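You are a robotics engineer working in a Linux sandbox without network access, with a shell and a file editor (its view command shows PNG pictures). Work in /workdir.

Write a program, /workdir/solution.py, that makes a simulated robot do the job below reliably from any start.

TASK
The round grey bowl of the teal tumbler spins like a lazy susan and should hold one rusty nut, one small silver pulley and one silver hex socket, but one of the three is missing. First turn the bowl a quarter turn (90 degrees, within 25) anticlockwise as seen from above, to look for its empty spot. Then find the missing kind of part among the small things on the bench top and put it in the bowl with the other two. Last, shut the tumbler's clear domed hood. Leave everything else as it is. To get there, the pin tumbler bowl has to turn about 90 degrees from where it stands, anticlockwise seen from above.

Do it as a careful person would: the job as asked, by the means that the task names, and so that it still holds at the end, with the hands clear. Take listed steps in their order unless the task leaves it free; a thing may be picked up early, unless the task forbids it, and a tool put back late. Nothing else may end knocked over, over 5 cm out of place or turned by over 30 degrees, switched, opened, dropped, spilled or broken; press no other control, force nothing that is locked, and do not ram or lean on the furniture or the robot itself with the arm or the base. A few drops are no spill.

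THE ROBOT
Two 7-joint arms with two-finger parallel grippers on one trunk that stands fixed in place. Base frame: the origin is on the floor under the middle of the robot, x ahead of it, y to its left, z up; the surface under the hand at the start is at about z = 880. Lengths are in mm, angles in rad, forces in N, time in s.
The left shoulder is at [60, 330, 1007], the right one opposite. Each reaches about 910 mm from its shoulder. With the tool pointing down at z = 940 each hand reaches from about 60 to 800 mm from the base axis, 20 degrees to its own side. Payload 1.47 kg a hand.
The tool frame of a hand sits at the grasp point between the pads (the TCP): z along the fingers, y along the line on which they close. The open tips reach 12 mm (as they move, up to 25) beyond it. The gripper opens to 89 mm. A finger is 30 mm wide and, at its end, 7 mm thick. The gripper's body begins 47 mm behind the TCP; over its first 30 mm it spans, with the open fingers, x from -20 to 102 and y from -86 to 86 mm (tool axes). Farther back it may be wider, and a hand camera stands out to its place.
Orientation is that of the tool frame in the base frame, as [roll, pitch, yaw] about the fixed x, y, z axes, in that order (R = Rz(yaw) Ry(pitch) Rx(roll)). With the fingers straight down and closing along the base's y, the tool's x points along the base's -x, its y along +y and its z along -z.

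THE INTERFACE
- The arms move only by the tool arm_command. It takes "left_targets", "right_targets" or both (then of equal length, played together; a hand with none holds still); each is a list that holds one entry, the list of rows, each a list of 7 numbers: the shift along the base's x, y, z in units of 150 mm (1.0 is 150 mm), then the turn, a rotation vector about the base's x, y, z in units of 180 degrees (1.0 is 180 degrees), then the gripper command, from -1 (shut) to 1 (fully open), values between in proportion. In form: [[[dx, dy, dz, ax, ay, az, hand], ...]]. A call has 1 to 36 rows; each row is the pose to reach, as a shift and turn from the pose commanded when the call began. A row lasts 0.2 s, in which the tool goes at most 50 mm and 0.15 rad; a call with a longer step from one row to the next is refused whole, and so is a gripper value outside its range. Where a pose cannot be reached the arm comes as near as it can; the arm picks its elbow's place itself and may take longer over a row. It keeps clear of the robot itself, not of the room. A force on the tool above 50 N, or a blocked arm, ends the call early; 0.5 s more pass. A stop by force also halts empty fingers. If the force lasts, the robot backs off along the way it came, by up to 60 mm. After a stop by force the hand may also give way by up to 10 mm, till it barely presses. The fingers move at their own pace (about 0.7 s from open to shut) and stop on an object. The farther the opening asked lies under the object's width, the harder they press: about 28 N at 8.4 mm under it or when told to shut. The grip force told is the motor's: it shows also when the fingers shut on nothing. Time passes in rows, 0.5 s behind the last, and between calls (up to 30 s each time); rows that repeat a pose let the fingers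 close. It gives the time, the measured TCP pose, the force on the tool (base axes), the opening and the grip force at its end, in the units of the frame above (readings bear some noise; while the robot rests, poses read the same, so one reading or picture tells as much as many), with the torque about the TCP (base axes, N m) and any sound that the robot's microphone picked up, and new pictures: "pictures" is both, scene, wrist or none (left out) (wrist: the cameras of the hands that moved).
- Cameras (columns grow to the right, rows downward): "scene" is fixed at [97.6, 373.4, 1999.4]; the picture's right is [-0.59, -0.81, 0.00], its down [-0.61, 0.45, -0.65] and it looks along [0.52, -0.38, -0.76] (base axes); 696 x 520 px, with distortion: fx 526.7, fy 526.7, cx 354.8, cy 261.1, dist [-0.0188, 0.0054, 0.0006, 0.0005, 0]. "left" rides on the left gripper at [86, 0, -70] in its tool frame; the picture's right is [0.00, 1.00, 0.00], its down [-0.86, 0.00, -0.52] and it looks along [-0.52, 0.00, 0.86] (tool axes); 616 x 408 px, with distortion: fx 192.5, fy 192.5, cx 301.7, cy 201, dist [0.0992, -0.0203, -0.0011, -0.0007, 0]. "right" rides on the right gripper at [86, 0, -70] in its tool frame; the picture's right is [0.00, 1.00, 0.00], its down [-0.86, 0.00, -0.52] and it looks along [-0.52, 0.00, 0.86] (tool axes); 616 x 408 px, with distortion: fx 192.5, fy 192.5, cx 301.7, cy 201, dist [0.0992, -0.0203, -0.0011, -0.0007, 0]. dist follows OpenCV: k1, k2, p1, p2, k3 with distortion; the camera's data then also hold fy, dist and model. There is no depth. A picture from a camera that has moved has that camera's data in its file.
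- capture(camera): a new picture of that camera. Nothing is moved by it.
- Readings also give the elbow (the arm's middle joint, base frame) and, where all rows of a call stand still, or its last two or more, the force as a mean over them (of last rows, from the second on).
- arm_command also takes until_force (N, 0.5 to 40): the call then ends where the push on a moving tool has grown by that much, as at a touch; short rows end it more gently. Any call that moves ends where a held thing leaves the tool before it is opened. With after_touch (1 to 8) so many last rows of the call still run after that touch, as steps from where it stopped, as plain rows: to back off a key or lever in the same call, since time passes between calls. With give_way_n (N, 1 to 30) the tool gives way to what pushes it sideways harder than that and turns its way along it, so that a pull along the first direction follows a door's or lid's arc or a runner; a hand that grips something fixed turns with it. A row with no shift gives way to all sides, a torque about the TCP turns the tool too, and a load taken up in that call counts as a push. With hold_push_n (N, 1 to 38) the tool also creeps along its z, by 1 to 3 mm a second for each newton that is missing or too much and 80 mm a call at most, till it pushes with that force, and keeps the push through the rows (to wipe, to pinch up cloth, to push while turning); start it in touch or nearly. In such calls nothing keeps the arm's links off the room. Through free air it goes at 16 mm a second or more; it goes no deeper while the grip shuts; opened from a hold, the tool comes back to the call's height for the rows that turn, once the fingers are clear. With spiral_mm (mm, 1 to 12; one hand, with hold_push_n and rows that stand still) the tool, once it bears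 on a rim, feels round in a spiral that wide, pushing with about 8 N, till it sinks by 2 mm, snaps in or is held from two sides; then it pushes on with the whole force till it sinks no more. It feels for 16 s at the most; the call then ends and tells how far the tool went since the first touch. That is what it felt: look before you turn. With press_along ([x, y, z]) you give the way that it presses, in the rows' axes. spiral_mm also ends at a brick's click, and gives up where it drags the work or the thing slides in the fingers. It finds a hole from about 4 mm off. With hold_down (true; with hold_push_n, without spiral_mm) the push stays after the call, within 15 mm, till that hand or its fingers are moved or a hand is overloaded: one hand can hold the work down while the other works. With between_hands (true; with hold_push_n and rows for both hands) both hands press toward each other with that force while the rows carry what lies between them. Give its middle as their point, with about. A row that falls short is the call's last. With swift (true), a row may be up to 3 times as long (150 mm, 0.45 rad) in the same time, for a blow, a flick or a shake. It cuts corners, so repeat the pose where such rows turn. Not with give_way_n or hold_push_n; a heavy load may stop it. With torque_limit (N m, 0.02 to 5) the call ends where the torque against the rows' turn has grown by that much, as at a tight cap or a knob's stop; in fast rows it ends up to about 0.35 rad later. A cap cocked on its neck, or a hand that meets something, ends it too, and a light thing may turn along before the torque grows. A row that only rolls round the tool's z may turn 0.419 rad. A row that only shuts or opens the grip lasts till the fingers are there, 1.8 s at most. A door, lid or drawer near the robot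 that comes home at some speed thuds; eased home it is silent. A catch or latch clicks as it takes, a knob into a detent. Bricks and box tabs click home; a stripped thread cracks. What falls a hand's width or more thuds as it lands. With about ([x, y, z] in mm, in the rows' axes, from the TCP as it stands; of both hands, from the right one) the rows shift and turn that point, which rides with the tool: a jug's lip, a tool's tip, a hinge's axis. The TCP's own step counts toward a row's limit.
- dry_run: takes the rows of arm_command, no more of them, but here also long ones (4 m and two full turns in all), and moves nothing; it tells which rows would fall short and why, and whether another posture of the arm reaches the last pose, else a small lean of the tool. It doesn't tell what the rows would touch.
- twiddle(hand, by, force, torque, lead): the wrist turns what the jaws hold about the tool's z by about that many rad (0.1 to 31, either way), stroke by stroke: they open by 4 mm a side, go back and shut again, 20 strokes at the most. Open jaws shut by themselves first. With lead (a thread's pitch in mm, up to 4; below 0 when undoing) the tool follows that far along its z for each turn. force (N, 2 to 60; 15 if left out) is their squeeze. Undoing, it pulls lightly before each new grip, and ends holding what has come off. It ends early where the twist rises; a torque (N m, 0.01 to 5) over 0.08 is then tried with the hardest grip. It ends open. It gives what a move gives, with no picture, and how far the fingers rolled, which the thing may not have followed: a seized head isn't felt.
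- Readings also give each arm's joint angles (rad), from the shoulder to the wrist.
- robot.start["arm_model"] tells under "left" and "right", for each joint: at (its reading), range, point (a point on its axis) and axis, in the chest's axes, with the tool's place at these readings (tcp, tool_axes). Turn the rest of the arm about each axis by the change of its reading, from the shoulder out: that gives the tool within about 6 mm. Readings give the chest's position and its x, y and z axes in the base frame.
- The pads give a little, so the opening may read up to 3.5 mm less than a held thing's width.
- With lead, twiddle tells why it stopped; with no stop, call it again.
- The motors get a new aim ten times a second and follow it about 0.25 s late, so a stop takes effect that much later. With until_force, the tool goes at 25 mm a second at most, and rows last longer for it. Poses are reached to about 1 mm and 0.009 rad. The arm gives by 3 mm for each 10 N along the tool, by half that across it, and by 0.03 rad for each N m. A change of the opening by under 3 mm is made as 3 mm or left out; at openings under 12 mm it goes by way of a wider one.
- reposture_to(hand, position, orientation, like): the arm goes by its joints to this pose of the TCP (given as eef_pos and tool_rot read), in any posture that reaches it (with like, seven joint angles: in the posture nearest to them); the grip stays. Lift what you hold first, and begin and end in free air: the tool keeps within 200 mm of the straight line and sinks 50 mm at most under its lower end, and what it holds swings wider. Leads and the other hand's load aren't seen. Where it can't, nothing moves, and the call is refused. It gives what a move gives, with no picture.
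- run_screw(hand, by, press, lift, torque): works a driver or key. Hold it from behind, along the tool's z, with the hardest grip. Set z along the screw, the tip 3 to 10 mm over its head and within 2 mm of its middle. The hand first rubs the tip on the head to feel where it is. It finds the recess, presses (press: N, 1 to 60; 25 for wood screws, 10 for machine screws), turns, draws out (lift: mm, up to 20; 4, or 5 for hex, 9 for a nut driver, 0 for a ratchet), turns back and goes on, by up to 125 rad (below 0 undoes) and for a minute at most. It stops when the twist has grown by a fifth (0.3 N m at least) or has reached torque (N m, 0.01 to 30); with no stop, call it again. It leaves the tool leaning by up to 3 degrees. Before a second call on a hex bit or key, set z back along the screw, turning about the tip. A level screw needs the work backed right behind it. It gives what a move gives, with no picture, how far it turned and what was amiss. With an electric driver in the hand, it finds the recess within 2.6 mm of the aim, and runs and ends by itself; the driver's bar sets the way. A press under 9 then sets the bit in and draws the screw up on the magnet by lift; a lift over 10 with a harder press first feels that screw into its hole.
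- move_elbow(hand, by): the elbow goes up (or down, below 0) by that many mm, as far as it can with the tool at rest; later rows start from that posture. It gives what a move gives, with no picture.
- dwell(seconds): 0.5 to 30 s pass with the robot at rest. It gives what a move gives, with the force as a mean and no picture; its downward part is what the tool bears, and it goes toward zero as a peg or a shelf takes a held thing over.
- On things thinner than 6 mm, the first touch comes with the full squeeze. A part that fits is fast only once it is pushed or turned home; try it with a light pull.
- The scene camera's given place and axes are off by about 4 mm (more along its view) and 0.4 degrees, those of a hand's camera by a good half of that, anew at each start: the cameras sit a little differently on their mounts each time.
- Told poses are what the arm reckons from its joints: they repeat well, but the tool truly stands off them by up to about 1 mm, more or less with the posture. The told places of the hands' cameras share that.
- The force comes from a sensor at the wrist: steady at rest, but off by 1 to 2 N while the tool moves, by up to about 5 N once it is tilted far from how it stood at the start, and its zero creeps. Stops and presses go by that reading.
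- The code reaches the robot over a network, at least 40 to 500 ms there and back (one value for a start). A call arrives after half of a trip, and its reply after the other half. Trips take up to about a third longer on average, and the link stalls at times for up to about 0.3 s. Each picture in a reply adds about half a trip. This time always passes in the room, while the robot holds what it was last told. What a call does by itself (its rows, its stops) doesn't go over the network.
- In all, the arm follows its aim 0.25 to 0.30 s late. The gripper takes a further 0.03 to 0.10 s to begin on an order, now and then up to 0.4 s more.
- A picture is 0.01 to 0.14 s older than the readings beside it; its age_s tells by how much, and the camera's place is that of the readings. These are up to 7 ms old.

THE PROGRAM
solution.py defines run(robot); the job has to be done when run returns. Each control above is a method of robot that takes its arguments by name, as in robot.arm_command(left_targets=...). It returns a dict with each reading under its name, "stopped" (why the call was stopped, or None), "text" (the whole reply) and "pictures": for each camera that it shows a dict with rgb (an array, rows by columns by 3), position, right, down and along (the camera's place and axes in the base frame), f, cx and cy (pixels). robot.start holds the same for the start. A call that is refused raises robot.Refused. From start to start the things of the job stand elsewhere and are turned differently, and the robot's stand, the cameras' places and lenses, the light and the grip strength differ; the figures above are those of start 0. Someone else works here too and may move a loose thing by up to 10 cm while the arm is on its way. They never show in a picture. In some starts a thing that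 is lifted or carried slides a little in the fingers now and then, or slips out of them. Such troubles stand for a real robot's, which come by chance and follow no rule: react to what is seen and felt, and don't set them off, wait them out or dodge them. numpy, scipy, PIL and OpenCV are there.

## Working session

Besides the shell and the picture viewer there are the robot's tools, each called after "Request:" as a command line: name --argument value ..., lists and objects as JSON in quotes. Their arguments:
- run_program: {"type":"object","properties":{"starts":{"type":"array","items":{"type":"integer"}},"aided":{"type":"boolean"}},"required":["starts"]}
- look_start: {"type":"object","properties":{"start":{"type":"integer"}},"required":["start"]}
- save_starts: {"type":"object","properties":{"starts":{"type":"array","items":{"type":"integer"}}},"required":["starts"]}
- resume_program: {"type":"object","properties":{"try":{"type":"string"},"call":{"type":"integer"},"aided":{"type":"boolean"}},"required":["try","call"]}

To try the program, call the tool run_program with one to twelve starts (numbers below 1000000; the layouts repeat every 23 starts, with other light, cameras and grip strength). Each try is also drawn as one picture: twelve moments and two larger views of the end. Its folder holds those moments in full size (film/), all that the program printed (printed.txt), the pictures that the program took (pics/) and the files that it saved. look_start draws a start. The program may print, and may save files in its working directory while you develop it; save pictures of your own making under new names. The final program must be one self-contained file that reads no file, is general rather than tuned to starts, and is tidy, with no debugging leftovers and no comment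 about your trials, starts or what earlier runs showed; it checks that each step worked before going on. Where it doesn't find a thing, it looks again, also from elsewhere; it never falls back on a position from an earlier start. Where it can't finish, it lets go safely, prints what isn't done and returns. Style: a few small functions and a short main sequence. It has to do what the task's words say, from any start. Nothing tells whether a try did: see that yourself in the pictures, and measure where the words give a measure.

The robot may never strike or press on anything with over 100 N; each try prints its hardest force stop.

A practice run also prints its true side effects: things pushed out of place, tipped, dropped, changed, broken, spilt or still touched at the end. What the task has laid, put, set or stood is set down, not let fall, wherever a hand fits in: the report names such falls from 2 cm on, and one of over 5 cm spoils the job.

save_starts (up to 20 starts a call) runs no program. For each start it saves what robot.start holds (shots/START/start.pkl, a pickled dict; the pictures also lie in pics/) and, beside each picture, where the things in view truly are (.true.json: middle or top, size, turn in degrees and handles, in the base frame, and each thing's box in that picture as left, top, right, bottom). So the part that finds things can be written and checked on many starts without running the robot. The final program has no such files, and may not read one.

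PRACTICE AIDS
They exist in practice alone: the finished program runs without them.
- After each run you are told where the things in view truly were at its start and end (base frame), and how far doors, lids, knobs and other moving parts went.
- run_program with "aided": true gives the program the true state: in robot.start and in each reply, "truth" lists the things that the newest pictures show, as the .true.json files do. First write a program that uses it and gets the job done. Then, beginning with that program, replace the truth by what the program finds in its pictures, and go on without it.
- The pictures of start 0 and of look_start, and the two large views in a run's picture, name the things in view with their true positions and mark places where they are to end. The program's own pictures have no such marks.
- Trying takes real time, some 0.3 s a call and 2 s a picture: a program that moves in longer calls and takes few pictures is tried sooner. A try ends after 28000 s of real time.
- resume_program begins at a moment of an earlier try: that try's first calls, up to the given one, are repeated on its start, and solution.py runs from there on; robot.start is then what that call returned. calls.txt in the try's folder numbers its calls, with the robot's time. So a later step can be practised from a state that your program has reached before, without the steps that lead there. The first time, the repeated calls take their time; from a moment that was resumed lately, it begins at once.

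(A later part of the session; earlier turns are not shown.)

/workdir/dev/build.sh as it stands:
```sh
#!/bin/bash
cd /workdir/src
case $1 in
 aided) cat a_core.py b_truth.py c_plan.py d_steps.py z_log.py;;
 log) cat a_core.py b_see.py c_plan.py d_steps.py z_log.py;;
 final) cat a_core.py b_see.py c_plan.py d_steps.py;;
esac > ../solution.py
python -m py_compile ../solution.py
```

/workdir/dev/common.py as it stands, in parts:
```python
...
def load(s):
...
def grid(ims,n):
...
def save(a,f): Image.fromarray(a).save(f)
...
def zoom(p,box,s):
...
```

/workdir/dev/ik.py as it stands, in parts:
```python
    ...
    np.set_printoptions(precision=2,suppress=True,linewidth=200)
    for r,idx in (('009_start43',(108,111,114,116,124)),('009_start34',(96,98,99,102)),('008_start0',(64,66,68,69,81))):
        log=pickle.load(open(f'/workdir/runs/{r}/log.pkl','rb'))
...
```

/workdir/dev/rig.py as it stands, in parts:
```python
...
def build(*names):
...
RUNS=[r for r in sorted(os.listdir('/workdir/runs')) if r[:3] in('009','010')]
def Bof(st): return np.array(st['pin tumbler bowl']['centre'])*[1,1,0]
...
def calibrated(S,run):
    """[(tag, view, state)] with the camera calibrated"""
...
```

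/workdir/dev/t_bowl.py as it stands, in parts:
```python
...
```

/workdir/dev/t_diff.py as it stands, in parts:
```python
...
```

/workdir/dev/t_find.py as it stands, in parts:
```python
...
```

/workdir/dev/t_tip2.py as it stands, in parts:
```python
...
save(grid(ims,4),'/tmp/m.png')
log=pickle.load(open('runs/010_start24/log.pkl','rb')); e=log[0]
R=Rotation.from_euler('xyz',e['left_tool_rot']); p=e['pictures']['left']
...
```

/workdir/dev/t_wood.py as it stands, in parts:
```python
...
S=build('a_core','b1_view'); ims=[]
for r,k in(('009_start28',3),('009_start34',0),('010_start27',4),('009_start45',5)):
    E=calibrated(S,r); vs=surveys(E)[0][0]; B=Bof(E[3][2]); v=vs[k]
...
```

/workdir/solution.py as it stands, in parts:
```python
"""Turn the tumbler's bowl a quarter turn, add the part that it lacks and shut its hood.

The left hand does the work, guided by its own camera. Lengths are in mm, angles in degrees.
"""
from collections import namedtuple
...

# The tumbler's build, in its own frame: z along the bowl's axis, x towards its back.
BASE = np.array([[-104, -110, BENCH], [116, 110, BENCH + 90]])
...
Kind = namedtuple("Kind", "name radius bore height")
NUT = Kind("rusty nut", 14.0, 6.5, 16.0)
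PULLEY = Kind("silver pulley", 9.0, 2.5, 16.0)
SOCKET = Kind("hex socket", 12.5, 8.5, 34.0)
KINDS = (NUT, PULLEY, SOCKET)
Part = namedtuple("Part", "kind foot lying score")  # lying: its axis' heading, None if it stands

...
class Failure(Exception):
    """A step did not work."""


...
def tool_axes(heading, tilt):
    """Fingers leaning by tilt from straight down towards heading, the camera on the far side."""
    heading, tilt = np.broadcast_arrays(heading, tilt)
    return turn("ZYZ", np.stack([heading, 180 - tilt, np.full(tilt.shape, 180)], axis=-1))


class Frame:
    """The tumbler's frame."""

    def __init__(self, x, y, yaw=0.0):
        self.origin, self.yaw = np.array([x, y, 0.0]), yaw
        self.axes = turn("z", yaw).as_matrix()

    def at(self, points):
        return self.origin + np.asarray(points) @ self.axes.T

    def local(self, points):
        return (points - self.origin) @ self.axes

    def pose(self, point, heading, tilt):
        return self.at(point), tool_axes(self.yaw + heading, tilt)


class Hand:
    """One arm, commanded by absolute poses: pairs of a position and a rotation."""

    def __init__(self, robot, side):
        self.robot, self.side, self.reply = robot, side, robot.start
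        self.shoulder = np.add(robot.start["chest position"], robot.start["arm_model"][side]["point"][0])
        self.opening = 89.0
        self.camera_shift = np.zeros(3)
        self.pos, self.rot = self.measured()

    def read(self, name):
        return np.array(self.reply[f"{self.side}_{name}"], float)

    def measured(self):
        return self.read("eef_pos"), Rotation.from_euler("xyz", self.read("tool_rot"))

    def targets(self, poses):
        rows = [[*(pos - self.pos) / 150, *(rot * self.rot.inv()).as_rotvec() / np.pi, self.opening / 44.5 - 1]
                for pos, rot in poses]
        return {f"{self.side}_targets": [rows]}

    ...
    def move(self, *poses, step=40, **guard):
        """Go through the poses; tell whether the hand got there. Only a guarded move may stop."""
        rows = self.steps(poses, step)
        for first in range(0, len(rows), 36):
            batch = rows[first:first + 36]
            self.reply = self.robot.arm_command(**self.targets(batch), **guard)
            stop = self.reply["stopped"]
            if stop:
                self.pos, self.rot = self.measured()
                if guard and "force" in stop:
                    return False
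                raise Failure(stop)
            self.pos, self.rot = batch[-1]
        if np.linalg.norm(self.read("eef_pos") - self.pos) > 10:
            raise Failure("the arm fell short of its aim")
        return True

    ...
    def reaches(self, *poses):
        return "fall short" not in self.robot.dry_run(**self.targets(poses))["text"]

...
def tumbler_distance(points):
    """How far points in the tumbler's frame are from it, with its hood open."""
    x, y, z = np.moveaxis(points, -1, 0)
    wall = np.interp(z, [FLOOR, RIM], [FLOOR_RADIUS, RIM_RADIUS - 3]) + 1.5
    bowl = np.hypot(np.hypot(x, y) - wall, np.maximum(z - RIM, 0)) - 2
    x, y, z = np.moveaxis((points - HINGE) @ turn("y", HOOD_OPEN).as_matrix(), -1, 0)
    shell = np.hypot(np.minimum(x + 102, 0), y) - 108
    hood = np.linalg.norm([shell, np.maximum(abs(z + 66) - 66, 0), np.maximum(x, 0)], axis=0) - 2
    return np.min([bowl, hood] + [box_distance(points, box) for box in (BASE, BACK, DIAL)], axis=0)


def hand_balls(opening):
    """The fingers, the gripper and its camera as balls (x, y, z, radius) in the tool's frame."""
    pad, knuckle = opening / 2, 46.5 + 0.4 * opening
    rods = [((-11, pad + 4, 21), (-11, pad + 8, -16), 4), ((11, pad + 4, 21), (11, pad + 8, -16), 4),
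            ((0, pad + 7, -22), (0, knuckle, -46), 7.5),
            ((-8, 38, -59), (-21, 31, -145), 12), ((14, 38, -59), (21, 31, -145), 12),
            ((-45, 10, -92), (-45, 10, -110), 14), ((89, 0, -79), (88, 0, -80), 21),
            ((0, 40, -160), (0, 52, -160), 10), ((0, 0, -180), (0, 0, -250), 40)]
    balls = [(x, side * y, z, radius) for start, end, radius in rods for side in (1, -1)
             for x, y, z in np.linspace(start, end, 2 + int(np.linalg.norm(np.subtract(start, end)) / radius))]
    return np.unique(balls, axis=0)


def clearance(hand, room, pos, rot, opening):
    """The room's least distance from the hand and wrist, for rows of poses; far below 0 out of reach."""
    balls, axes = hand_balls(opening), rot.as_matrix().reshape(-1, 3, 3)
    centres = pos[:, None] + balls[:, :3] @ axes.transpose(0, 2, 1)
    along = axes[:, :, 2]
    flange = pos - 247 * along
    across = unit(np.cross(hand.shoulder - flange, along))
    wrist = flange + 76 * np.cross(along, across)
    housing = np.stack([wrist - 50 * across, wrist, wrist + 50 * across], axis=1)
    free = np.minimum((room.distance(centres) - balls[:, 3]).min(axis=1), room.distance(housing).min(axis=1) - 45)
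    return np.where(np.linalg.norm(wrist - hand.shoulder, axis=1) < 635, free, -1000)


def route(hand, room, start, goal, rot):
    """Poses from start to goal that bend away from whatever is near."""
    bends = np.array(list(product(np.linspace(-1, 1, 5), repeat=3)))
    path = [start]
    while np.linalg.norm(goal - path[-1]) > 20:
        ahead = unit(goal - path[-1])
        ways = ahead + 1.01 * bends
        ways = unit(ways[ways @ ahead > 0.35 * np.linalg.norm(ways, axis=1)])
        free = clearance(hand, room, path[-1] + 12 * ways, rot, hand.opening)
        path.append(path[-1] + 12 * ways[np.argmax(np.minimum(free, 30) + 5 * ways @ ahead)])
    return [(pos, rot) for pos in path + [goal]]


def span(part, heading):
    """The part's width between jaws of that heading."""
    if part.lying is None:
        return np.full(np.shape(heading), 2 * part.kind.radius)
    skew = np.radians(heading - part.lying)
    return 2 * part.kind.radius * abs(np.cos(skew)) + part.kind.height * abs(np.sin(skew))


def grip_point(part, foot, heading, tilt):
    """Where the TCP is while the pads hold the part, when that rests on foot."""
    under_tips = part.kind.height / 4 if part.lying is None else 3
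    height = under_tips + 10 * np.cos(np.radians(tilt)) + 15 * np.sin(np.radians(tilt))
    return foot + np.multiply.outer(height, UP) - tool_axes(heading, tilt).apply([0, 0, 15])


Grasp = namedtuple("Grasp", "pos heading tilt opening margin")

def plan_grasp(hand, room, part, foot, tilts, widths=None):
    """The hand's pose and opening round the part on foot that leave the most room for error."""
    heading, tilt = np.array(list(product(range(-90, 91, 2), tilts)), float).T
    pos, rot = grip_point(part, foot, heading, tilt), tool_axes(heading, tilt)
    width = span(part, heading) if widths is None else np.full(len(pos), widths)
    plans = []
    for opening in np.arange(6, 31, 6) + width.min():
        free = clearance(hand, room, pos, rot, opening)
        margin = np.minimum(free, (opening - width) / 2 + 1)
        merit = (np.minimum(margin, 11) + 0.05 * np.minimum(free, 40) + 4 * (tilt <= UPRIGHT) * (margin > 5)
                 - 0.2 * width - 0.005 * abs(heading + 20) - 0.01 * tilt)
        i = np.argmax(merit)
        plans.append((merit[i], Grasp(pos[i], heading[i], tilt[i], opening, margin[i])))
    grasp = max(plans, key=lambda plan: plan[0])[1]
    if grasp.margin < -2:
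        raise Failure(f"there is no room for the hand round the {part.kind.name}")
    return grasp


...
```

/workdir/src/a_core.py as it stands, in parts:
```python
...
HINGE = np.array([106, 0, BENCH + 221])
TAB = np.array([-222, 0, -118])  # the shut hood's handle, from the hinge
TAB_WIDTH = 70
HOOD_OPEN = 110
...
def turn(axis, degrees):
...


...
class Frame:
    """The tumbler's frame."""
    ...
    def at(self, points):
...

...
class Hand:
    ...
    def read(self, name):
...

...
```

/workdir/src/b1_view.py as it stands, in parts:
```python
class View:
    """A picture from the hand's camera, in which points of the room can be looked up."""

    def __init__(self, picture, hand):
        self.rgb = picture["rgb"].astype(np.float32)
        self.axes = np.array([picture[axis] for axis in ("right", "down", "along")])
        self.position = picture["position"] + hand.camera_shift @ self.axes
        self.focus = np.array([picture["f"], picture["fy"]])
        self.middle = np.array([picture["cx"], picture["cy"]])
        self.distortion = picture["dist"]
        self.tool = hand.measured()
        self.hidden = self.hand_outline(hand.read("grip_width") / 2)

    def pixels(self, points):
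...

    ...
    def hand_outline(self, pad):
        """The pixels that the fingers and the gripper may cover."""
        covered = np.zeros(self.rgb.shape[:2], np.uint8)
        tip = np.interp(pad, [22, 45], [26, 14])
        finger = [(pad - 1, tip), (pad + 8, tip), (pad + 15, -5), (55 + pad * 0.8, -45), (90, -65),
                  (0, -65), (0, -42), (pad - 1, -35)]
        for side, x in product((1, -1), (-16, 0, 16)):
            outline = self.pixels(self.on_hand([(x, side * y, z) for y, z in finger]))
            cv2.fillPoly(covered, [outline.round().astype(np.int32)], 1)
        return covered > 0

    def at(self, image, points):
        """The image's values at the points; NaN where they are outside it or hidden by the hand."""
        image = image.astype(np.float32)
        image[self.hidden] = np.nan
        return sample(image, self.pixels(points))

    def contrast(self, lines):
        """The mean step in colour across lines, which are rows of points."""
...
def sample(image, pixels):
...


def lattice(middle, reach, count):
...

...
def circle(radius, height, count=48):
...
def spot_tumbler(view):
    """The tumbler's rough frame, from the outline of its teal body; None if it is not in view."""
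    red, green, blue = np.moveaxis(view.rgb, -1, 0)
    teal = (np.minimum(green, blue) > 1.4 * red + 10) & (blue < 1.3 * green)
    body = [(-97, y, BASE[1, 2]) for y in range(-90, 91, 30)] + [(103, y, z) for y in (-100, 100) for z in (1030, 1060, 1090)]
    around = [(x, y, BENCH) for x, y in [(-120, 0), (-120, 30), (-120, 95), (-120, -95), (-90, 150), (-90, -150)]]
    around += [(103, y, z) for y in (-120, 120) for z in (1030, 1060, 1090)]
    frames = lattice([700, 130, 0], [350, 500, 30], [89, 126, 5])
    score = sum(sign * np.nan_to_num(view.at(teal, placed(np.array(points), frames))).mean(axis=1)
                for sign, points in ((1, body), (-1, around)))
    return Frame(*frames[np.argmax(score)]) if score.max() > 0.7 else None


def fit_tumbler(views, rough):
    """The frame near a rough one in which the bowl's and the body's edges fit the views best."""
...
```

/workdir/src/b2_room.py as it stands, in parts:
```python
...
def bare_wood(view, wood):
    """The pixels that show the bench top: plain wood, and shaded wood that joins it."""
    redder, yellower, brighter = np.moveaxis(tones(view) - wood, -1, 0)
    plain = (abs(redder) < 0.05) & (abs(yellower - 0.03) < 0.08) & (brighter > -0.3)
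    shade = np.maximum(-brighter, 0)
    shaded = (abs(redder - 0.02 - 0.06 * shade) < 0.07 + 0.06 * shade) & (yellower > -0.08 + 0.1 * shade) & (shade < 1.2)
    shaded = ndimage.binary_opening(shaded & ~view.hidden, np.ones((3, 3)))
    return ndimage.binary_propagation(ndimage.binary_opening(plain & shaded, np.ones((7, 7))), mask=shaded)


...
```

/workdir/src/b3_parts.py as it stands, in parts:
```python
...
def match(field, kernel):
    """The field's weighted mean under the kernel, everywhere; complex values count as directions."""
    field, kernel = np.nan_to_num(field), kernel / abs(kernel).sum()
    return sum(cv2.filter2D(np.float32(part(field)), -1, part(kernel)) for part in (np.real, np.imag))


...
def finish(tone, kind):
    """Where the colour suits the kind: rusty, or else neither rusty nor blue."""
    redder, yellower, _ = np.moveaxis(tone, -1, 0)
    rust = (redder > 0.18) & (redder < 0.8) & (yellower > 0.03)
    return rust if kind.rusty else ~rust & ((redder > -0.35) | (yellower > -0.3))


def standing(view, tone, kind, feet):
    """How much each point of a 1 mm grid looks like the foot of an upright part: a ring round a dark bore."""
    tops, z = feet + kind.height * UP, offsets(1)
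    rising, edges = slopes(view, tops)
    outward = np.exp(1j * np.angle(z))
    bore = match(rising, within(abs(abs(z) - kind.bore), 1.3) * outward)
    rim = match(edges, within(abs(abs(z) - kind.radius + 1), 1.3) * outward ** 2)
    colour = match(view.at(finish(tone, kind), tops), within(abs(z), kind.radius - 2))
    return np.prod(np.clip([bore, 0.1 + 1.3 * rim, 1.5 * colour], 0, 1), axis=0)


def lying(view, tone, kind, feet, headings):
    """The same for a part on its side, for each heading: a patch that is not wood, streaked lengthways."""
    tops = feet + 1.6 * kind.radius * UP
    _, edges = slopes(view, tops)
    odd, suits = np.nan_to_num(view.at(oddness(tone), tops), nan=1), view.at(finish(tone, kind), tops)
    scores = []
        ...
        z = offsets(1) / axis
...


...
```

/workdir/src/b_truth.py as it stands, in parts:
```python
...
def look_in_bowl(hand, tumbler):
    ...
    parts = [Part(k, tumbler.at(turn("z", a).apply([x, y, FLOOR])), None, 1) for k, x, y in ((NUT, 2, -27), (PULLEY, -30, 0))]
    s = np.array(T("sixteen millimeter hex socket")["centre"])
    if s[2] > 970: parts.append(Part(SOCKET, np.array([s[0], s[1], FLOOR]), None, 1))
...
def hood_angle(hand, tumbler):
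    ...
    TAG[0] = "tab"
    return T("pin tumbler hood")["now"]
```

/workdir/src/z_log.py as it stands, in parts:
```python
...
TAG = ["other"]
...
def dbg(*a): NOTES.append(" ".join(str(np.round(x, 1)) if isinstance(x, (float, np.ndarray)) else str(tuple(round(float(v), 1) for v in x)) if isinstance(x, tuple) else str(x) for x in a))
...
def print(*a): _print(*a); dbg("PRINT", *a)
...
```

View /tmp/m.png

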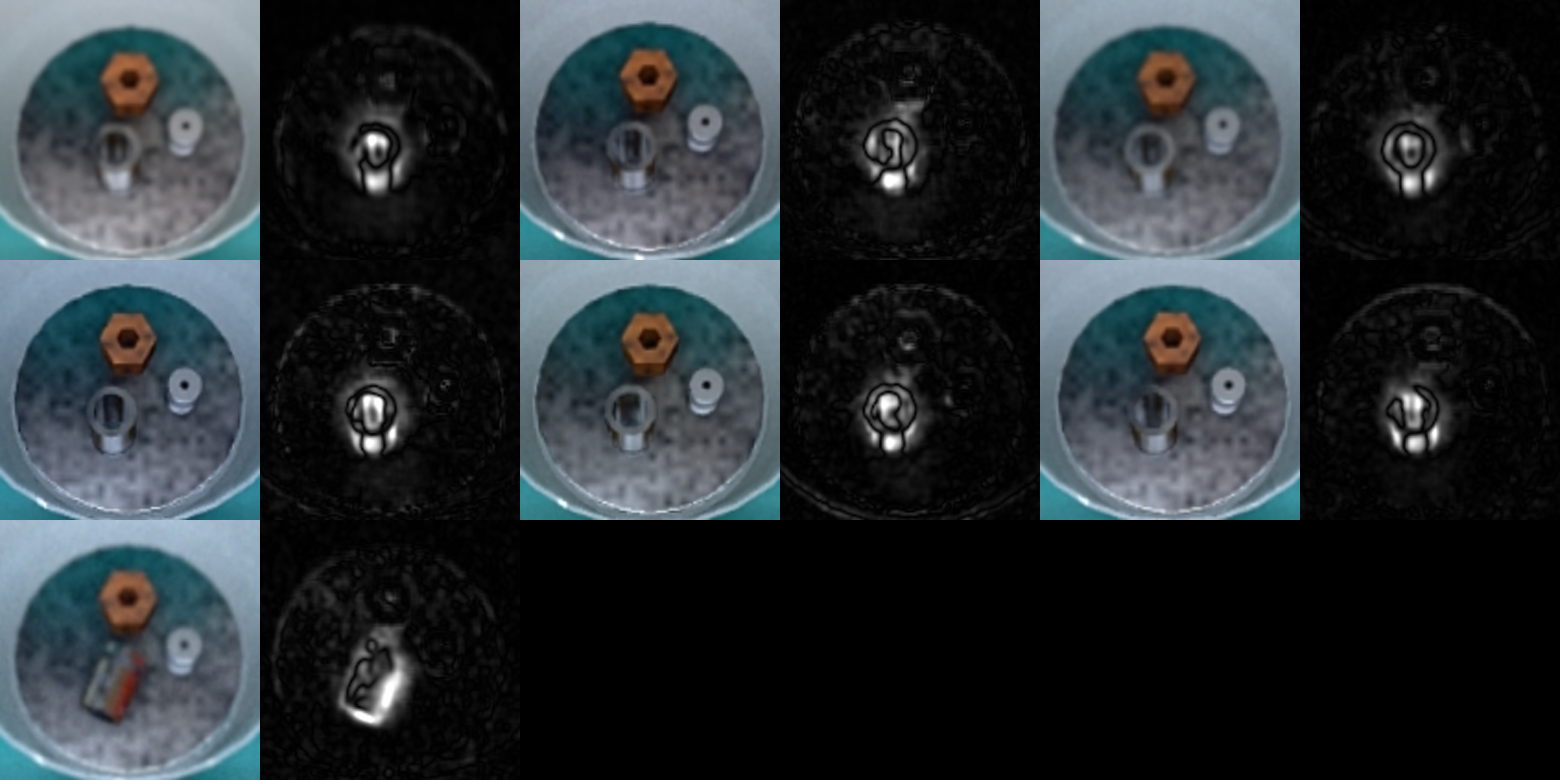

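```bash
cd /workdir
cat > dev/t_hood.py <<'E'
from rig import *
S=build('a_core','b1_view'); ims=[]
for r in('010_start24','010_start27','009_start43'):
    E=calibrated(S,r); B=Bof(E[3][2])
    for t,v,st in E:
        if t not in('hood','hood2'): continue
        a=st['pin tumbler hood']['now']
        if a>60 and t=='hood' or r[:3]=='009' and t=='hood': continue
        C=B+S.HINGE+S.turn('y',a).apply(S.lattice(S.TAB,[11,35,4.5],2)); uv=v.pixels(C); c=uv.mean(0); box=(c[0]-42,c[1]-30,c[0]+42,c[1]+30); s=3.6
        im=zoom(dict(rgb=v.rgb.astype(np.uint8)),(0+box[0],box[1],box[0]+84.01,box[1]+60.01),s)
        for u,w in (uv-box[:2])*s: cv2.circle(im,(int(round(u)),int(round(w))),1,(255,0,255),-1)
        cv2.putText(im,f"{t} {a:.0f}",(5,15),0,0.5,(255,0,0),1); ims.append(im)
save(grid(ims,6),'/tmp/m.png')
E
python dev/t_hood.py
```

```text
(no output)
```

View /tmp/m.png

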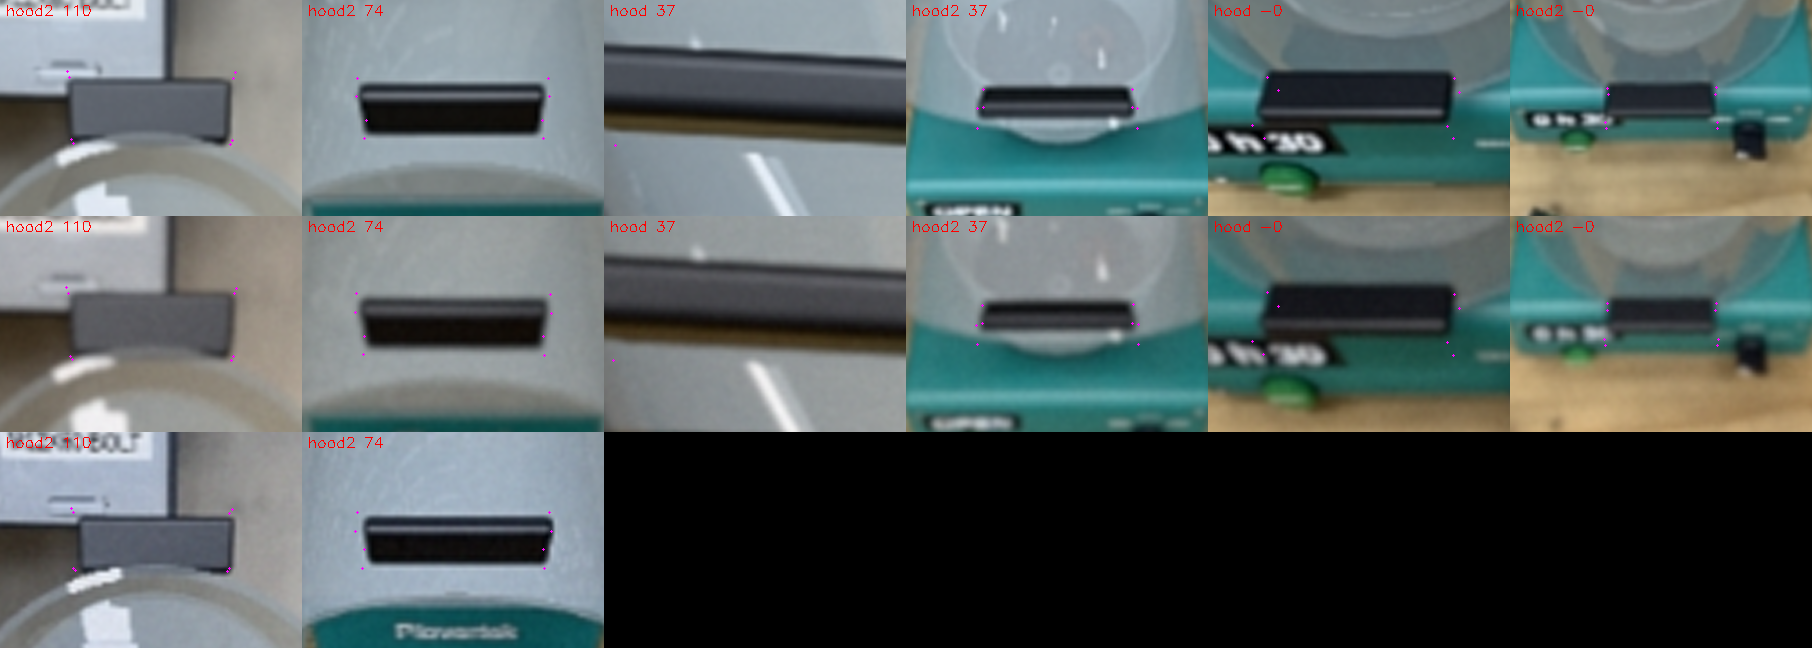

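```bash
cd /workdir && cat > src/b4_hood.py <<'E'


def darkness(view, brightness, corners):
    """How much darker than its surroundings a box with those corners looks; NaN if it is out of view."""
    pixels = view.pixels(corners)
    if pixels.min() < 4 or (pixels.max(axis=0) > np.array(brightness.shape[::-1]) - 4).any():
        return np.nan
    inside = np.zeros(brightness.shape, np.uint8)
    cv2.fillConvexPoly(inside, cv2.convexHull(np.int32(16 * pixels)), 1, shift=4)
    around = cv2.dilate(inside, np.ones((5, 5))) - inside
    return cv2.mean(brightness, around)[0] - cv2.mean(brightness, inside)[0]


def hood_angle(views, tumbler):
    """The hood's angle, from where its black handle stands on its arc; None if that is not seen."""
    angles, handle = np.arange(-3, HOOD_OPEN + 4, 0.5), lattice(TAB + [1, 0, 0], [9, TAB_WIDTH / 2 - 1, 3], 2)
    corners = [tumbler.at(HINGE + turn("y", angle).apply(handle)) for angle in angles]
    brightness = [np.log(view.rgb.max(axis=-1) + 30) for view in views]
    scores = [[darkness(view, image, box) for box in corners] for view, image in zip(views, brightness)]
    score = ndimage.gaussian_filter1d(np.ma.masked_invalid(scores).mean(axis=0).filled(0), 1)
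    return angles[np.argmax(score)], score.max(), score[abs(angles - angles[np.argmax(score)]) > 12].max()
E
cat > dev/t_hood2.py <<'E'
from rig import *
S=build('a_core','b1_view','b4_hood')
for r in RUNS:
    E=calibrated(S,r); B=Bof(E[3][2]); out=[]
    T=S.fit_tumbler([e[1] for e in E if e[0] in('tumbler','bowl')][1:3],S.Frame(B[0],B[1]))
    for i,(t,v,st) in enumerate(E):
        if t=='hood2':
            a,s,f=S.hood_angle([E[i-1][1],v],T); out.append(f"{st['pin tumbler hood']['now']:.0f}: {a} {s:.2f}/{f:.2f}")
    print(r,(T.origin-B)[:2],round(T.yaw,1),' | '.join(out))
E
python dev/t_hood2.py
```

```text
009_start28 [-1.8 -0.5] -0.2 110: 109.5 0.23/0.08 | 74: 73.5 0.74/0.11 | 37: 37.5 0.37/0.11 | -0: 1.5 0.34/0.20
009_start31 [1.2 0.2] 0.0 110: 110.5 0.21/0.09 | 74: 73.5 0.84/0.14 | 37: 37.5 0.45/0.13 | -0: 1.0 0.42/0.22
009_start32 [-1.   1.8] -0.3 110: 109.5 0.21/0.09 | 73: 73.0 0.78/0.13 | 37: 37.5 0.41/0.13 | -0: 2.0 0.36/0.18
009_start34 [-1.   0.7] 0.5 
009_start38 [ 0.  -0.3] -0.3 110: 111.0 0.14/0.07 | 73: 73.0 0.89/0.15 | 37: 37.0 0.50/0.15 | -0: 2.0 0.39/0.24
009_start43 [-0.7 -1.8] -0.2 110: 110.0 0.20/0.07 | 74: 73.5 0.86/0.13
009_start45 [-0.3  1.5] -0.2 110: 110.0 0.19/0.08 | 73: 73.5 0.80/0.12 | 37: 37.0 0.42/0.12 | -0: 1.0 0.40/0.19
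010_start24 [-0.3  0.8] 0.0 110: 110.5 0.17/0.14 | 74: 73.5 0.85/0.15 | 37: 38.0 0.29/0.13 | -0: 1.0 0.29/0.22
010_start27 [ 1.  -0.2] -0.2 110: 110.5 0.20/0.14 | 74: 73.5 0.74/0.16 | 37: 37.5 0.34/0.12 | -0: 2.0 0.33/0.19
010_start34 [-0.7  0.8] 0.5 
010_start43 [-1.  -2.2] -0.2 
```

```bash
cd /workdir && cat > dev/t_hood3.py <<'E'
from rig import *
from scipy import ndimage
S=build('a_core','b1_view','b4_hood'); D=[]
for r in RUNS:
    E=calibrated(S,r); B=Bof(E[3][2])
    T=S.fit_tumbler([e[1] for e in E if e[0] in('tumbler','bowl')][1:3],S.Frame(B[0],B[1]))
    for i,(t,v,st) in enumerate(E):
        if t=='hood2' and r[-2:] in('24','27','28','38','32'): D.append((r,T,[E[i-1][1],v],st['pin tumbler hood']['now']))
def dark(view,br,corners,mode):
    px=view.pixels(corners)
    if px.min()<6 or (px.max(0)>np.array(br.shape[::-1])-6).any(): return np.nan
    lo=px.min(0).astype(int)-5; hi=px.max(0).astype(int)+6; b=br[lo[1]:hi[1],lo[0]:hi[0]]
    ins=np.zeros(b.shape,np.uint8); cv2.fillConvexPoly(ins,cv2.convexHull(np.int32(16*(px-lo))),1,shift=4)
    ar=cv2.dilate(ins,np.ones((7,7)))-(cv2.dilate(ins,np.ones((3,3))) if mode&2 else ins)
    if mode&1: return np.percentile(b[ar>0],25)-np.percentile(b[ins>0],75)
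    return b[ar>0].mean()-b[ins>0].mean()
A=np.arange(-3,114,.5)
for off,half,mode in [((1,0,0),(7,33,1.5),0),((1,0,0),(7,33,1.5),1),((1,0,0),(7,33,1.5),3),((1,0,1),(7,33,1.5),3),((1,0,1),(7,33,1.5),1),((1,0,1),(8,33,1),1),((2,0,1),(7,33,1.5),1)]:
    H=S.lattice(S.TAB+off,half,2); R={}
    for r,T,vs,a in D:
        sc=[[dark(v,br,T.at(S.HINGE+S.turn('y',x).apply(H)),mode) for x in A] for v,br in[(v,np.log(v.rgb.max(-1)+30)) for v in vs]]
        s=ndimage.gaussian_filter1d(np.ma.masked_invalid(sc).mean(0).filled(0),1); near=abs(A-a)<8
        R.setdefault(int(round(a/37)),[]).append((A[near][np.argmax(s[near])]-a,s[near].max(),s[~near].max()))
    print(off,half,mode,' | '.join(f"{np.min(v,0)[0]:.1f}..{np.max(v,0)[0]:.1f} {np.min(v,0)[1]:.2f}/{np.max(v,0)[2]:.2f}" for k,v in sorted(R.items())))
E
python dev/t_hood3.py
```

```text
(1, 0, 0) (7, 33, 1.5) 0 0.5..7.5 0.30/0.32 | 0.4..1.5 0.26/0.17 | -0.8..-0.2 0.75/0.16 | -1.5..3.0 0.10/0.15
(1, 0, 0) (7, 33, 1.5) 1 0.5..7.5 -0.13/0.01 | -6.6..7.6 -0.31/0.01 | -0.4..-0.1 0.08/-0.03 | -2.5..1.5 -0.05/-0.01
(1, 0, 0) (7, 33, 1.5) 3 0.0..5.0 -0.07/0.11 | -6.5..7.0 -0.25/0.03 | -0.4..-0.1 0.24/-0.03 | -2.0..0.0 -0.03/-0.01
(1, 0, 1) (7, 33, 1.5) 3 -3.0..1.0 -0.06/0.10 | -0.1..6.5 -0.14/0.03 | -0.8..-0.2 0.28/-0.03 | -2.0..0.0 -0.02/-0.01
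(1, 0, 1) (7, 33, 1.5) 1 0.5..7.0 -0.09/0.01 | -7.1..7.6 -0.35/-0.00 | -0.8..-0.3 0.10/-0.03 | -2.5..1.5 -0.04/-0.01
(1, 0, 1) (8, 33, 1) 1 -2.0..2.0 -0.09/0.05 | -7.1..7.1 -0.34/-0.00 | -0.6..-0.2 0.16/-0.03 | -2.0..0.0 -0.07/-0.01
(2, 0, 1) (7, 33, 1.5) 1 0.0..6.0 -0.05/0.05 | -0.1..7.6 -0.33/0.00 | -0.6..-0.2 0.10/-0.03 | -2.0..-0.5 -0.04/-0.01
```

```bash
cd /workdir && cat > dev/t_hood3.py <<'E'
from rig import *
from scipy import ndimage
S=build('a_core','b1_view','b4_hood'); D=[]
for r in RUNS:
    E=calibrated(S,r); B=Bof(E[3][2])
    T=S.fit_tumbler([e[1] for e in E if e[0] in('tumbler','bowl')][1:3],S.Frame(B[0],B[1]))
    for i,(t,v,st) in enumerate(E):
        if t=='hood2': D.append((r,T,[E[i-1][1],v],st['pin tumbler hood']['now']))
A=np.arange(-3,114,.5)
def sc(v,T,off,half,side,mode):
    sec=S.lattice(S.TAB+off,[half[0],0,half[2]],[2,1,2])
    P=T.at(S.HINGE+np.einsum('aij,kj->aki',S.turn('y',A[:,None]).as_matrix(),sec)+[0,side,0])
    rows=v.pixels(P)[...,1]; n=np.arange(len(A)); top,bot=P[n,rows.argmin(1)],P[n,rows.argmax(1)]; w=T.axes[:,1]*half[1]
    L=lambda a,b:np.linspace(a,b,10,axis=1)[:,1:-1]
    c=np.array([v.contrast(L(a,b)) for a,b in((top-w,top+w),(bot-w,bot+w),(top-w,bot-w),(top+w,bot+w))])
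    s=c.prod(0)**.25 if mode==0 else c.min(0) if mode==1 else (c.min(0)*c.mean(0))**.5
    return np.where(c.min(0)>0,s,np.nan)
for off,half,mode in [((1,0,0),(9.5,34.5,3),0),((1,0,0),(9.5,34.5,3),1),((1,0,0),(9.5,34.5,2),0),((1,0,1),(9.5,34.5,2),0),((1,0,0),(8.5,34.5,2),0),((2,0,0),(8.5,34.5,2),0),((1,0,1),(8.5,34.5,2.5),0),((0,0,1),(8.5,34.5,2.5),0),((1,0,1),(8.5,34.5,2.5),2)]:
    R={}
    for r,T,vs,a in D:
        s=np.max([np.ma.masked_invalid([sc(v,T,off,half,side,mode) for v in vs]).mean(0).filled(0) for side in(-3,-1.5,0,1.5,3)],0); near=abs(A-a)<8
        R.setdefault(int(round(a/37)),[]).append((A[near][np.argmax(s[near])]-a,s[near].max(),s[~near].max(),s[near].max()-s[~near].max()))
    print(off,half,mode,' | '.join(f"{np.min(v,0)[0]:.1f}..{np.max(v,0)[0]:.1f} {np.min(v,0)[1]:.1f}/{np.max(v,0)[2]:.1f} d{np.min(v,0)[3]:.1f}" for k,v in sorted(R.items())))
E
python dev/t_hood3.py
```

```text
(1, 0, 0) (9.5, 34.5, 3) 0 0.5..2.5 5.8/4.9 d1.0 | 0.4..0.7 7.5/4.7 d2.8 | 0.0..0.5 10.8/5.2 d5.9 | 0.0..1.5 7.0/5.2 d2.2
(1, 0, 0) (9.5, 34.5, 3) 1 -3.0..3.0 4.5/3.7 d0.8 | 0.4..1.0 6.2/3.8 d2.4 | 0.1..0.5 10.3/4.2 d6.2 | 0.0..1.5 6.2/4.2 d2.0
(1, 0, 0) (9.5, 34.5, 2) 0 1.0..2.5 5.3/5.0 d0.6 | 0.7..1.4 7.2/5.2 d2.4 | 0.1..0.5 10.5/5.1 d5.6 | 0.0..1.5 6.9/5.2 d2.1
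(1, 0, 1) (9.5, 34.5, 2) 0 0.5..2.5 5.9/5.0 d1.2 | 0.2..0.9 7.3/5.0 d2.2 | 0.0..0.4 10.1/5.0 d5.2 | 0.0..1.5 6.8/5.2 d2.0
(1, 0, 0) (8.5, 34.5, 2) 0 0.5..2.5 4.9/4.8 d0.2 | 0.7..1.4 7.2/5.4 d2.0 | -0.8..0.3 9.8/4.9 d4.9 | 0.5..1.5 6.4/5.3 d1.6
(2, 0, 0) (8.5, 34.5, 2) 0 0.5..2.5 5.4/5.2 d0.7 | 0.2..1.4 7.4/5.3 d2.1 | -0.6..0.7 9.4/4.9 d4.5 | 1.0..2.5 6.2/4.9 d1.4
(1, 0, 1) (8.5, 34.5, 2.5) 0 0.5..2.5 5.4/5.0 d0.7 | 0.2..0.9 7.4/5.0 d2.4 | -0.3..0.4 9.9/5.0 d4.9 | 0.5..2.0 6.4/5.2 d1.5
(0, 0, 1) (8.5, 34.5, 2.5) 0 0.5..2.5 4.8/4.9 d0.1 | 0.2..1.4 7.3/4.9 d2.5 | -0.6..0.2 10.0/5.1 d5.0 | -0.5..1.0 6.5/5.2 d1.6
(1, 0, 1) (8.5, 34.5, 2.5) 2 0.5..3.0 4.4/4.2 d0.5 | 0.2..0.9 6.8/4.8 d2.3 | -0.8..0.4 7.5/4.6 d3.7 | 0.0..1.5 5.6/4.6 d1.1S:49: RuntimeWarning: invalid value encountered in divide
```

```bash
cd /workdir && python - <<'E'
s=open('dev/t_hood3.py').read()
s=s.replace("    s=c.prod(0)**.25 if mode==0 else c.min(0) if mode==1 else (c.min(0)*c.mean(0))**.5\n","""    s=c.prod(0)**.25
    if mode:
        ins=np.concatenate([L(top*t+bot*(1-t)-w,top*t+bot*(1-t)+w) for t in(.25,.5,.75)],1)
        col=S.sample(v.rgb,v.pixels(ins)); s=s*np.clip(1.5-(col.max(-1)+mode*np.ptp(col,axis=-1)).mean(1)/200,0,1)
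""")
a=s.index("for off,half,mode in"); b=s.index(":\n    R={}")
s=s[:a]+"for off,half,mode in [((1,0,1),(10.5,34.5,3),0),((1,0,1),(10.5,34.5,2),0),((1.5,0,1),(10.5,35,2.5),0),((1,0,1.5),(10,35,2.5),0),((1,0,1),(10.5,35,2.5),1),((1,0,1),(10.5,35,2.5),2),((1,0,1),(10.5,35,2.5),3)]"+s[b:]
open('dev/t_hood3.py','w').write(s)
E
python dev/t_hood3.py 2>/dev/null
```

```text
(1, 0, 1) (10.5, 34.5, 3) 0 0.0..1.5 6.5/5.1 d1.7 | 0.2..0.7 7.3/4.8 d2.7 | -0.2..0.2 10.4/5.2 d5.6 | -0.5..1.0 7.2/5.2 d2.4
(1, 0, 1) (10.5, 34.5, 2) 0 0.5..1.5 6.5/5.1 d1.7 | 0.2..0.7 7.5/4.9 d2.6 | -0.2..0.2 10.4/4.9 d5.5 | -0.5..1.0 7.2/5.1 d2.4
(1.5, 0, 1) (10.5, 35, 2.5) 0 0.5..1.5 6.8/5.1 d2.2 | 0.2..0.7 7.7/4.4 d3.2 | -0.1..0.3 10.3/5.0 d5.4 | 0.0..1.5 7.2/5.1 d2.4
(1, 0, 1.5) (10, 35, 2.5) 0 0.5..1.5 6.5/5.1 d2.0 | -0.1..0.5 7.3/4.5 d3.0 | -0.4..0.2 10.5/5.1 d5.6 | 0.0..1.5 7.2/5.2 d2.4
(1, 0, 1) (10.5, 35, 2.5) 1 0.5..1.5 6.5/4.7 d2.2 | 0.2..0.7 7.5/3.5 d4.0 | -0.2..0.2 10.2/5.0 d5.3 | -0.5..1.0 6.2/5.0 d2.2
(1, 0, 1) (10.5, 35, 2.5) 2 0.5..1.5 6.5/4.3 d2.3 | 0.2..0.7 7.5/3.2 d4.3 | -0.2..0.2 10.2/5.0 d5.3 | -0.5..1.0 5.2/5.0 d1.6
(1, 0, 1) (10.5, 35, 2.5) 3 0.5..1.5 6.3/4.0 d2.4 | 0.2..0.7 7.5/2.9 d4.6 | -0.2..0.2 10.2/5.0 d5.3 | -0.5..1.0 4.3/4.8 d1.1
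```

```bash
cd /workdir && grep -h "stopped" runs/009_start45/notes.txt | head -4; python - <<'E'
import pickle
for r in('009_start45','008_start3','007_start3'):
    log=pickle.load(open(f'/workdir/runs/{r}/log.pkl','rb'))
    for i,e in enumerate(log):
        if e.get('stopped') and 'force on' not in e['stopped']:
            print(r,i,e['stopped'][:160],[(log[j].get('time_s'),log[j].get('left_eef_pos')) for j in range(i-2,i+1)])
E
mkdir -p old && cp src/*.py old/ && cat > src/a_core.py <<'E'
"""Turn the tumbler's bowl a quarter turn, add the part that it lacks and shut its hood.

The left hand does the work, guided by its own camera. Lengths are in mm, angles in degrees.
"""
from collections import namedtuple
from contextlib import suppress
from itertools import product

import cv2
import numpy as np
from scipy import ndimage
from scipy.spatial.transform import Rotation

BENCH = 880.0
UP = np.array([0.0, 0.0, 1.0])
OPEN = 89.0
LOOKOUT = np.array([330, 130, BENCH + 350])  # in front of the chest, high over the bench's edge
EASY_POSTURE = [0.3, -0.8, 0.6, 2.3, -1.25, 1.0, 1.45]  # rad, far from the joints' limits

# The tumbler's build, in its own frame: z along the bowl's axis, x towards its back.
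BASE = np.array([[-104, -110, BENCH], [116, 110, BENCH + 90]])
BACK = np.array([[103, -110, BENCH], [116, 110, BENCH + 221]])
DIAL = np.array([[-131, -78, BENCH], [-104, -46, BENCH + 60]])
FLOOR_RADIUS, FLOOR = 67.0, BENCH + 96
RIM_RADIUS, RIM = 82.5, BENCH + 160
HINGE = np.array([106, 0, BENCH + 221])
HANDLE = np.array([-221, 0, -117])  # the middle of the shut hood's handle, from the hinge
HANDLE_WIDTH = 70
HOOD_OPEN = 110
UPRIGHT = 10  # the most that the hand can lean inside the bowl

# Places for the hand in that frame: x, y, height over the bench, heading and tilt.
HOME = (-200, 0, 220, 0, 45)
PERCH = (-260, 0, 440, 0, 75)
BOWL_VIEWS = [(-200, 0, 300, 0, 60), (-120, 0, 230, 0, 45)]
NEAR_VIEWS = [(-200, 185, 320, 0, 45), (-260, 185, 250, 0, 30), (-260, 60, 250, 0, 30), (-260, -60, 250, 0, 30),
              (-260, -180, 250, 0, 30), (-260, -305, 250, -30, 30), (-200, -180, 320, 0, 45), (-120, -180, 320, 0, 45)]
FAR_VIEWS = [(-270, -380, 250, -50, 40), (-270, -460, 250, -60, 55), (-270, -120, 220, 0, 20), (-270, 120, 220, 0, 20),
             (-280, 310, 320, 10, 30), (-280, 440, 320, 25, 30), (-280, 570, 320, 40, 30), (-280, 700, 320, 50, 30)]

Kind = namedtuple("Kind", "name radius bore height rusty")
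KINDS = (Kind("rusty nut", 14.0, 5.0, 16.0, True), Kind("silver pulley", 9.0, 2.5, 16.0, False),
         Kind("hex socket", 12.5, 8.5, 34.0, False))
Part = namedtuple("Part", "kind foot lying score")  # lying: the heading of its axis, None if it stands
Bowl = namedtuple("Bowl", "tumbler parts view")
Grasp = namedtuple("Grasp", "pos heading tilt opening margin")


class Failure(Exception):
    """A step did not work."""


# ---------------------------------------------------------------- geometry and the arm

def turn(axis, degrees):
    return Rotation.from_euler(axis, degrees, degrees=True)


def unit(vectors):
    return vectors / np.maximum(np.linalg.norm(vectors, axis=-1, keepdims=True), 1e-9)


def lattice(middle, reach, count):
    steps = [np.linspace(-r, r, n) for _, r, n in np.broadcast(middle, reach, count)]
    return middle + np.stack(np.meshgrid(*steps, indexing="ij"), axis=-1).reshape(-1, len(steps))


def level_grid(middle, reach, cell):
    side = 2 * (reach // cell) + 1
    return lattice(middle, [reach, reach, 0], [side, side, 1]).reshape(side, side, 3)


def climb(score, start, rounds):
    """The best point of ever finer lattices, each given by its reach and its count of points a side."""
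    for reach, count in rounds:
        trials = lattice(start, reach, count)
        start = trials[np.argmax(score(trials))]
    return start


def tool_axes(heading, tilt):
    """Fingers leaning by tilt from straight down towards heading, the camera on the far side."""
    heading, tilt = np.broadcast_arrays(heading, tilt)
    return turn("ZYZ", np.stack([heading, 180 - tilt, np.full(tilt.shape, 180)], axis=-1))


class Frame:
    """The tumbler's frame."""

    def __init__(self, x, y, yaw):
        self.origin, self.yaw = np.array([x, y, 0.0]), yaw
        self.axes = turn("z", yaw).as_matrix()

    def at(self, points):
        return self.origin + np.asarray(points) @ self.axes.T

    def local(self, points):
        return (points - self.origin) @ self.axes

    def pose(self, place):
        x, y, height, heading, tilt = place
        return self.at([x, y, BENCH + height]), tool_axes(self.yaw + heading, tilt)


class Hand:
    """One arm, commanded by absolute poses: pairs of a position and a rotation."""

    def __init__(self, robot, side):
        self.robot, self.side, self.reply = robot, side, robot.start
        self.shoulder = np.add(robot.start["chest position"], robot.start["arm_model"][side]["point"][0])
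        self.opening, self.camera_shift = OPEN, np.zeros(3)
        self.pos, self.rot = self.measured()

    def read(self, name):
        return np.array(self.reply[f"{self.side}_{name}"], float)

    def measured(self):
        return self.read("eef_pos"), Rotation.from_euler("xyz", self.read("tool_rot"))

    def targets(self, poses):
        rows = [[*(pos - self.pos) / 150, *(rot * self.rot.inv()).as_rotvec() / np.pi, 2 * self.opening / OPEN - 1]
                for pos, rot in poses]
        return {f"{self.side}_targets": [rows]}

    def steps(self, poses, step):
        rows, (start, start_rot) = [], (self.pos, self.rot)
        for pos, rot in poses:
            swing = (rot * start_rot.inv()).as_rotvec()
            count = 1 + int(max(np.linalg.norm(pos - start) / step, np.linalg.norm(swing) / 0.13))
            rows += [(start + (pos - start) * t, Rotation.from_rotvec(swing * t) * start_rot)
                     for t in np.arange(1, count + 1) / count]
            start, start_rot = pos, rot
        return rows

    def move(self, *poses, step=40, **guard):
        """Go through the poses; tell whether the hand got there. Only a guarded move may stop, at a touch."""
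        rows = self.steps(poses, step)
        for first in range(0, len(rows), 36):
            batch = rows[first:first + 36]
            self.reply = self.robot.arm_command(**self.targets(batch), **guard)
            stop = self.reply["stopped"]
            if stop:
                self.pos, self.rot = self.measured()
                if guard and "force" in stop:
                    return False
                raise Failure(stop)
            self.pos, self.rot = batch[-1]
        if np.linalg.norm(self.read("eef_pos") - self.pos) > 10:
            raise Failure("the arm fell short of its aim")
        return True

    def raised(self, height):
        return self.pos + height * UP, self.rot

    def backed(self, distance):
        return self.pos + self.rot.apply([0, 0, -distance]), self.rot

    def grip(self, opening):
        self.opening = min(opening, OPEN)
        self.move((self.pos, self.rot))
        return float(self.read("grip_width"))

    def holds(self):
        return self.read("grip_width") > self.opening + 2

    def reaches(self, pose):
        return "fall short" not in self.robot.dry_run(**self.targets([pose]))["text"]

    def unwind(self, pose):
        """Go to a pose in free air and take up an easy posture there."""
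        self.move(pose)
        with suppress(self.robot.Refused):
            self.reply = self.robot.reposture_to(hand=self.side, position=list(self.pos), like=EASY_POSTURE,
                                                 orientation=list(self.rot.as_euler("xyz")))

    def look_from(self, pose):
        """Go to a pose in free air, bring the elbow back up there and take a picture at rest."""
        self.move(pose)
        if self.read("elbow")[2] < self.shoulder[2] + 250:
            self.robot.move_elbow(hand=self.side, by=150)
        self.reply = self.robot.dwell(seconds=0.5)
        return View(self.robot.capture(camera=self.side)["pictures"][self.side], self)
E
cat > src/b_see.py <<'E'


# ---------------------------------------------------------------- seeing the tumbler

def sample(image, pixels):
    count = pixels.size // 2
    rows = np.resize(pixels, (count // 2048 + 1, 2048, 2)).astype(np.float32)
    values = cv2.remap(image, rows, None, cv2.INTER_LINEAR, borderValue=[np.nan] * 4)
    return values.reshape(-1, *image.shape[2:])[:count].reshape(pixels.shape[:-1] + image.shape[2:])


class View:
    """A picture from the hand's camera, in which points of the room can be looked up."""

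    def __init__(self, picture, hand):
        self.axes = np.array([picture[axis] for axis in ("right", "down", "along")])
        self.position = picture["position"] + hand.camera_shift @ self.axes
        self.focus, self.middle = np.array([picture["f"], picture["fy"]]), np.array([picture["cx"], picture["cy"]])
        self.distortion, self.tool = picture["dist"], hand.measured()
        self.rgb = cv2.GaussianBlur(picture["rgb"].astype(np.float32), (0, 0), 0.6)
        self.log = np.log(self.rgb + 12)
        red, green, blue = np.moveaxis(np.log(self.rgb + 6), -1, 0)
        self.tone = np.dstack([red - green, green - blue, green])  # redness, yellowness, brightness
        self.hidden = self.hand_outline(hand.read("grip_width") / 2)

    def pixels(self, points):
        x, y, z = np.moveaxis((points - self.position) @ self.axes.T, -1, 0)
        x, y = np.clip([x, y] / np.maximum(z, 1e-3), -1.8, 1.8)
        k1, k2, p1, p2, k3 = self.distortion
        r2 = x * x + y * y
        gain = 1 + r2 * (k1 + r2 * (k2 + r2 * k3)) + 2 * (p1 * y + p2 * x)
        return np.stack([x * gain + p2 * r2, y * gain + p1 * r2], axis=-1) * self.focus + self.middle

    def on_hand(self, points):
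        return self.tool[0] + self.tool[1].apply(points)

    def hand_outline(self, pad):
        """The pixels that the fingers and the gripper may cover."""
        covered = np.zeros(self.rgb.shape[:2], np.uint8)
        tip = np.interp(pad, [22, 45], [26, 14])
        finger = [(pad - 1, tip), (pad + 8, tip), (pad + 15, -5), (55 + pad * 0.8, -45), (90, -65),
                  (0, -65), (0, -42), (pad - 1, -35)]
        for side, x in product((1, -1), (-16, 0, 16)):
            outline = self.pixels(self.on_hand([(x, side * y, z) for y, z in finger]))
            cv2.fillPoly(covered, [outline.round().astype(np.int32)], 1)
        return covered > 0

    def at(self, image, points):
        """The image's values at the points; NaN where they are outside it or hidden by the hand."""
        image = image.astype(np.float32)
        image[self.hidden] = np.nan
        return sample(image, self.pixels(points))

    def contrast(self, lines):
        """How clear an edge the picture has along lines, which are rows of points."""
        pixels = self.pixels(lines)
        across = unit(np.gradient(pixels, axis=-2))[..., ::-1] * [1, -1]
        step = np.linalg.norm(sample(self.rgb, pixels + across) - sample(self.rgb, pixels - across), axis=-1)
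        return np.sqrt(np.nan_to_num(step)).mean(axis=-1)


def camera_error(views):
    """How far the camera sits off its told place, from the edges of the open fingers in the views."""
    edges = [((16.5, 47, 12), (16.5, 51.5, 12)), ((16.5, 52.5, 10.5), (16.5, 52.5, 1)),
             ((9, 44.5, 11.5), (-8, 44.5, 11.5)), ((-12, 44.5, 7.5), (-12, 44.5, -16.5))]
    lines = [np.linspace(*edge, 8) * [1, side, 1] for edge in edges for side in (1, -1)]

    def score(shifts):
        return sum(view.contrast(view.on_hand(line) - (shifts @ view.axes)[:, None])
                   for view in views for line in lines)

    return climb(score, np.zeros(3), [(12, 25), (1, 9)])


def placed(points, frames):
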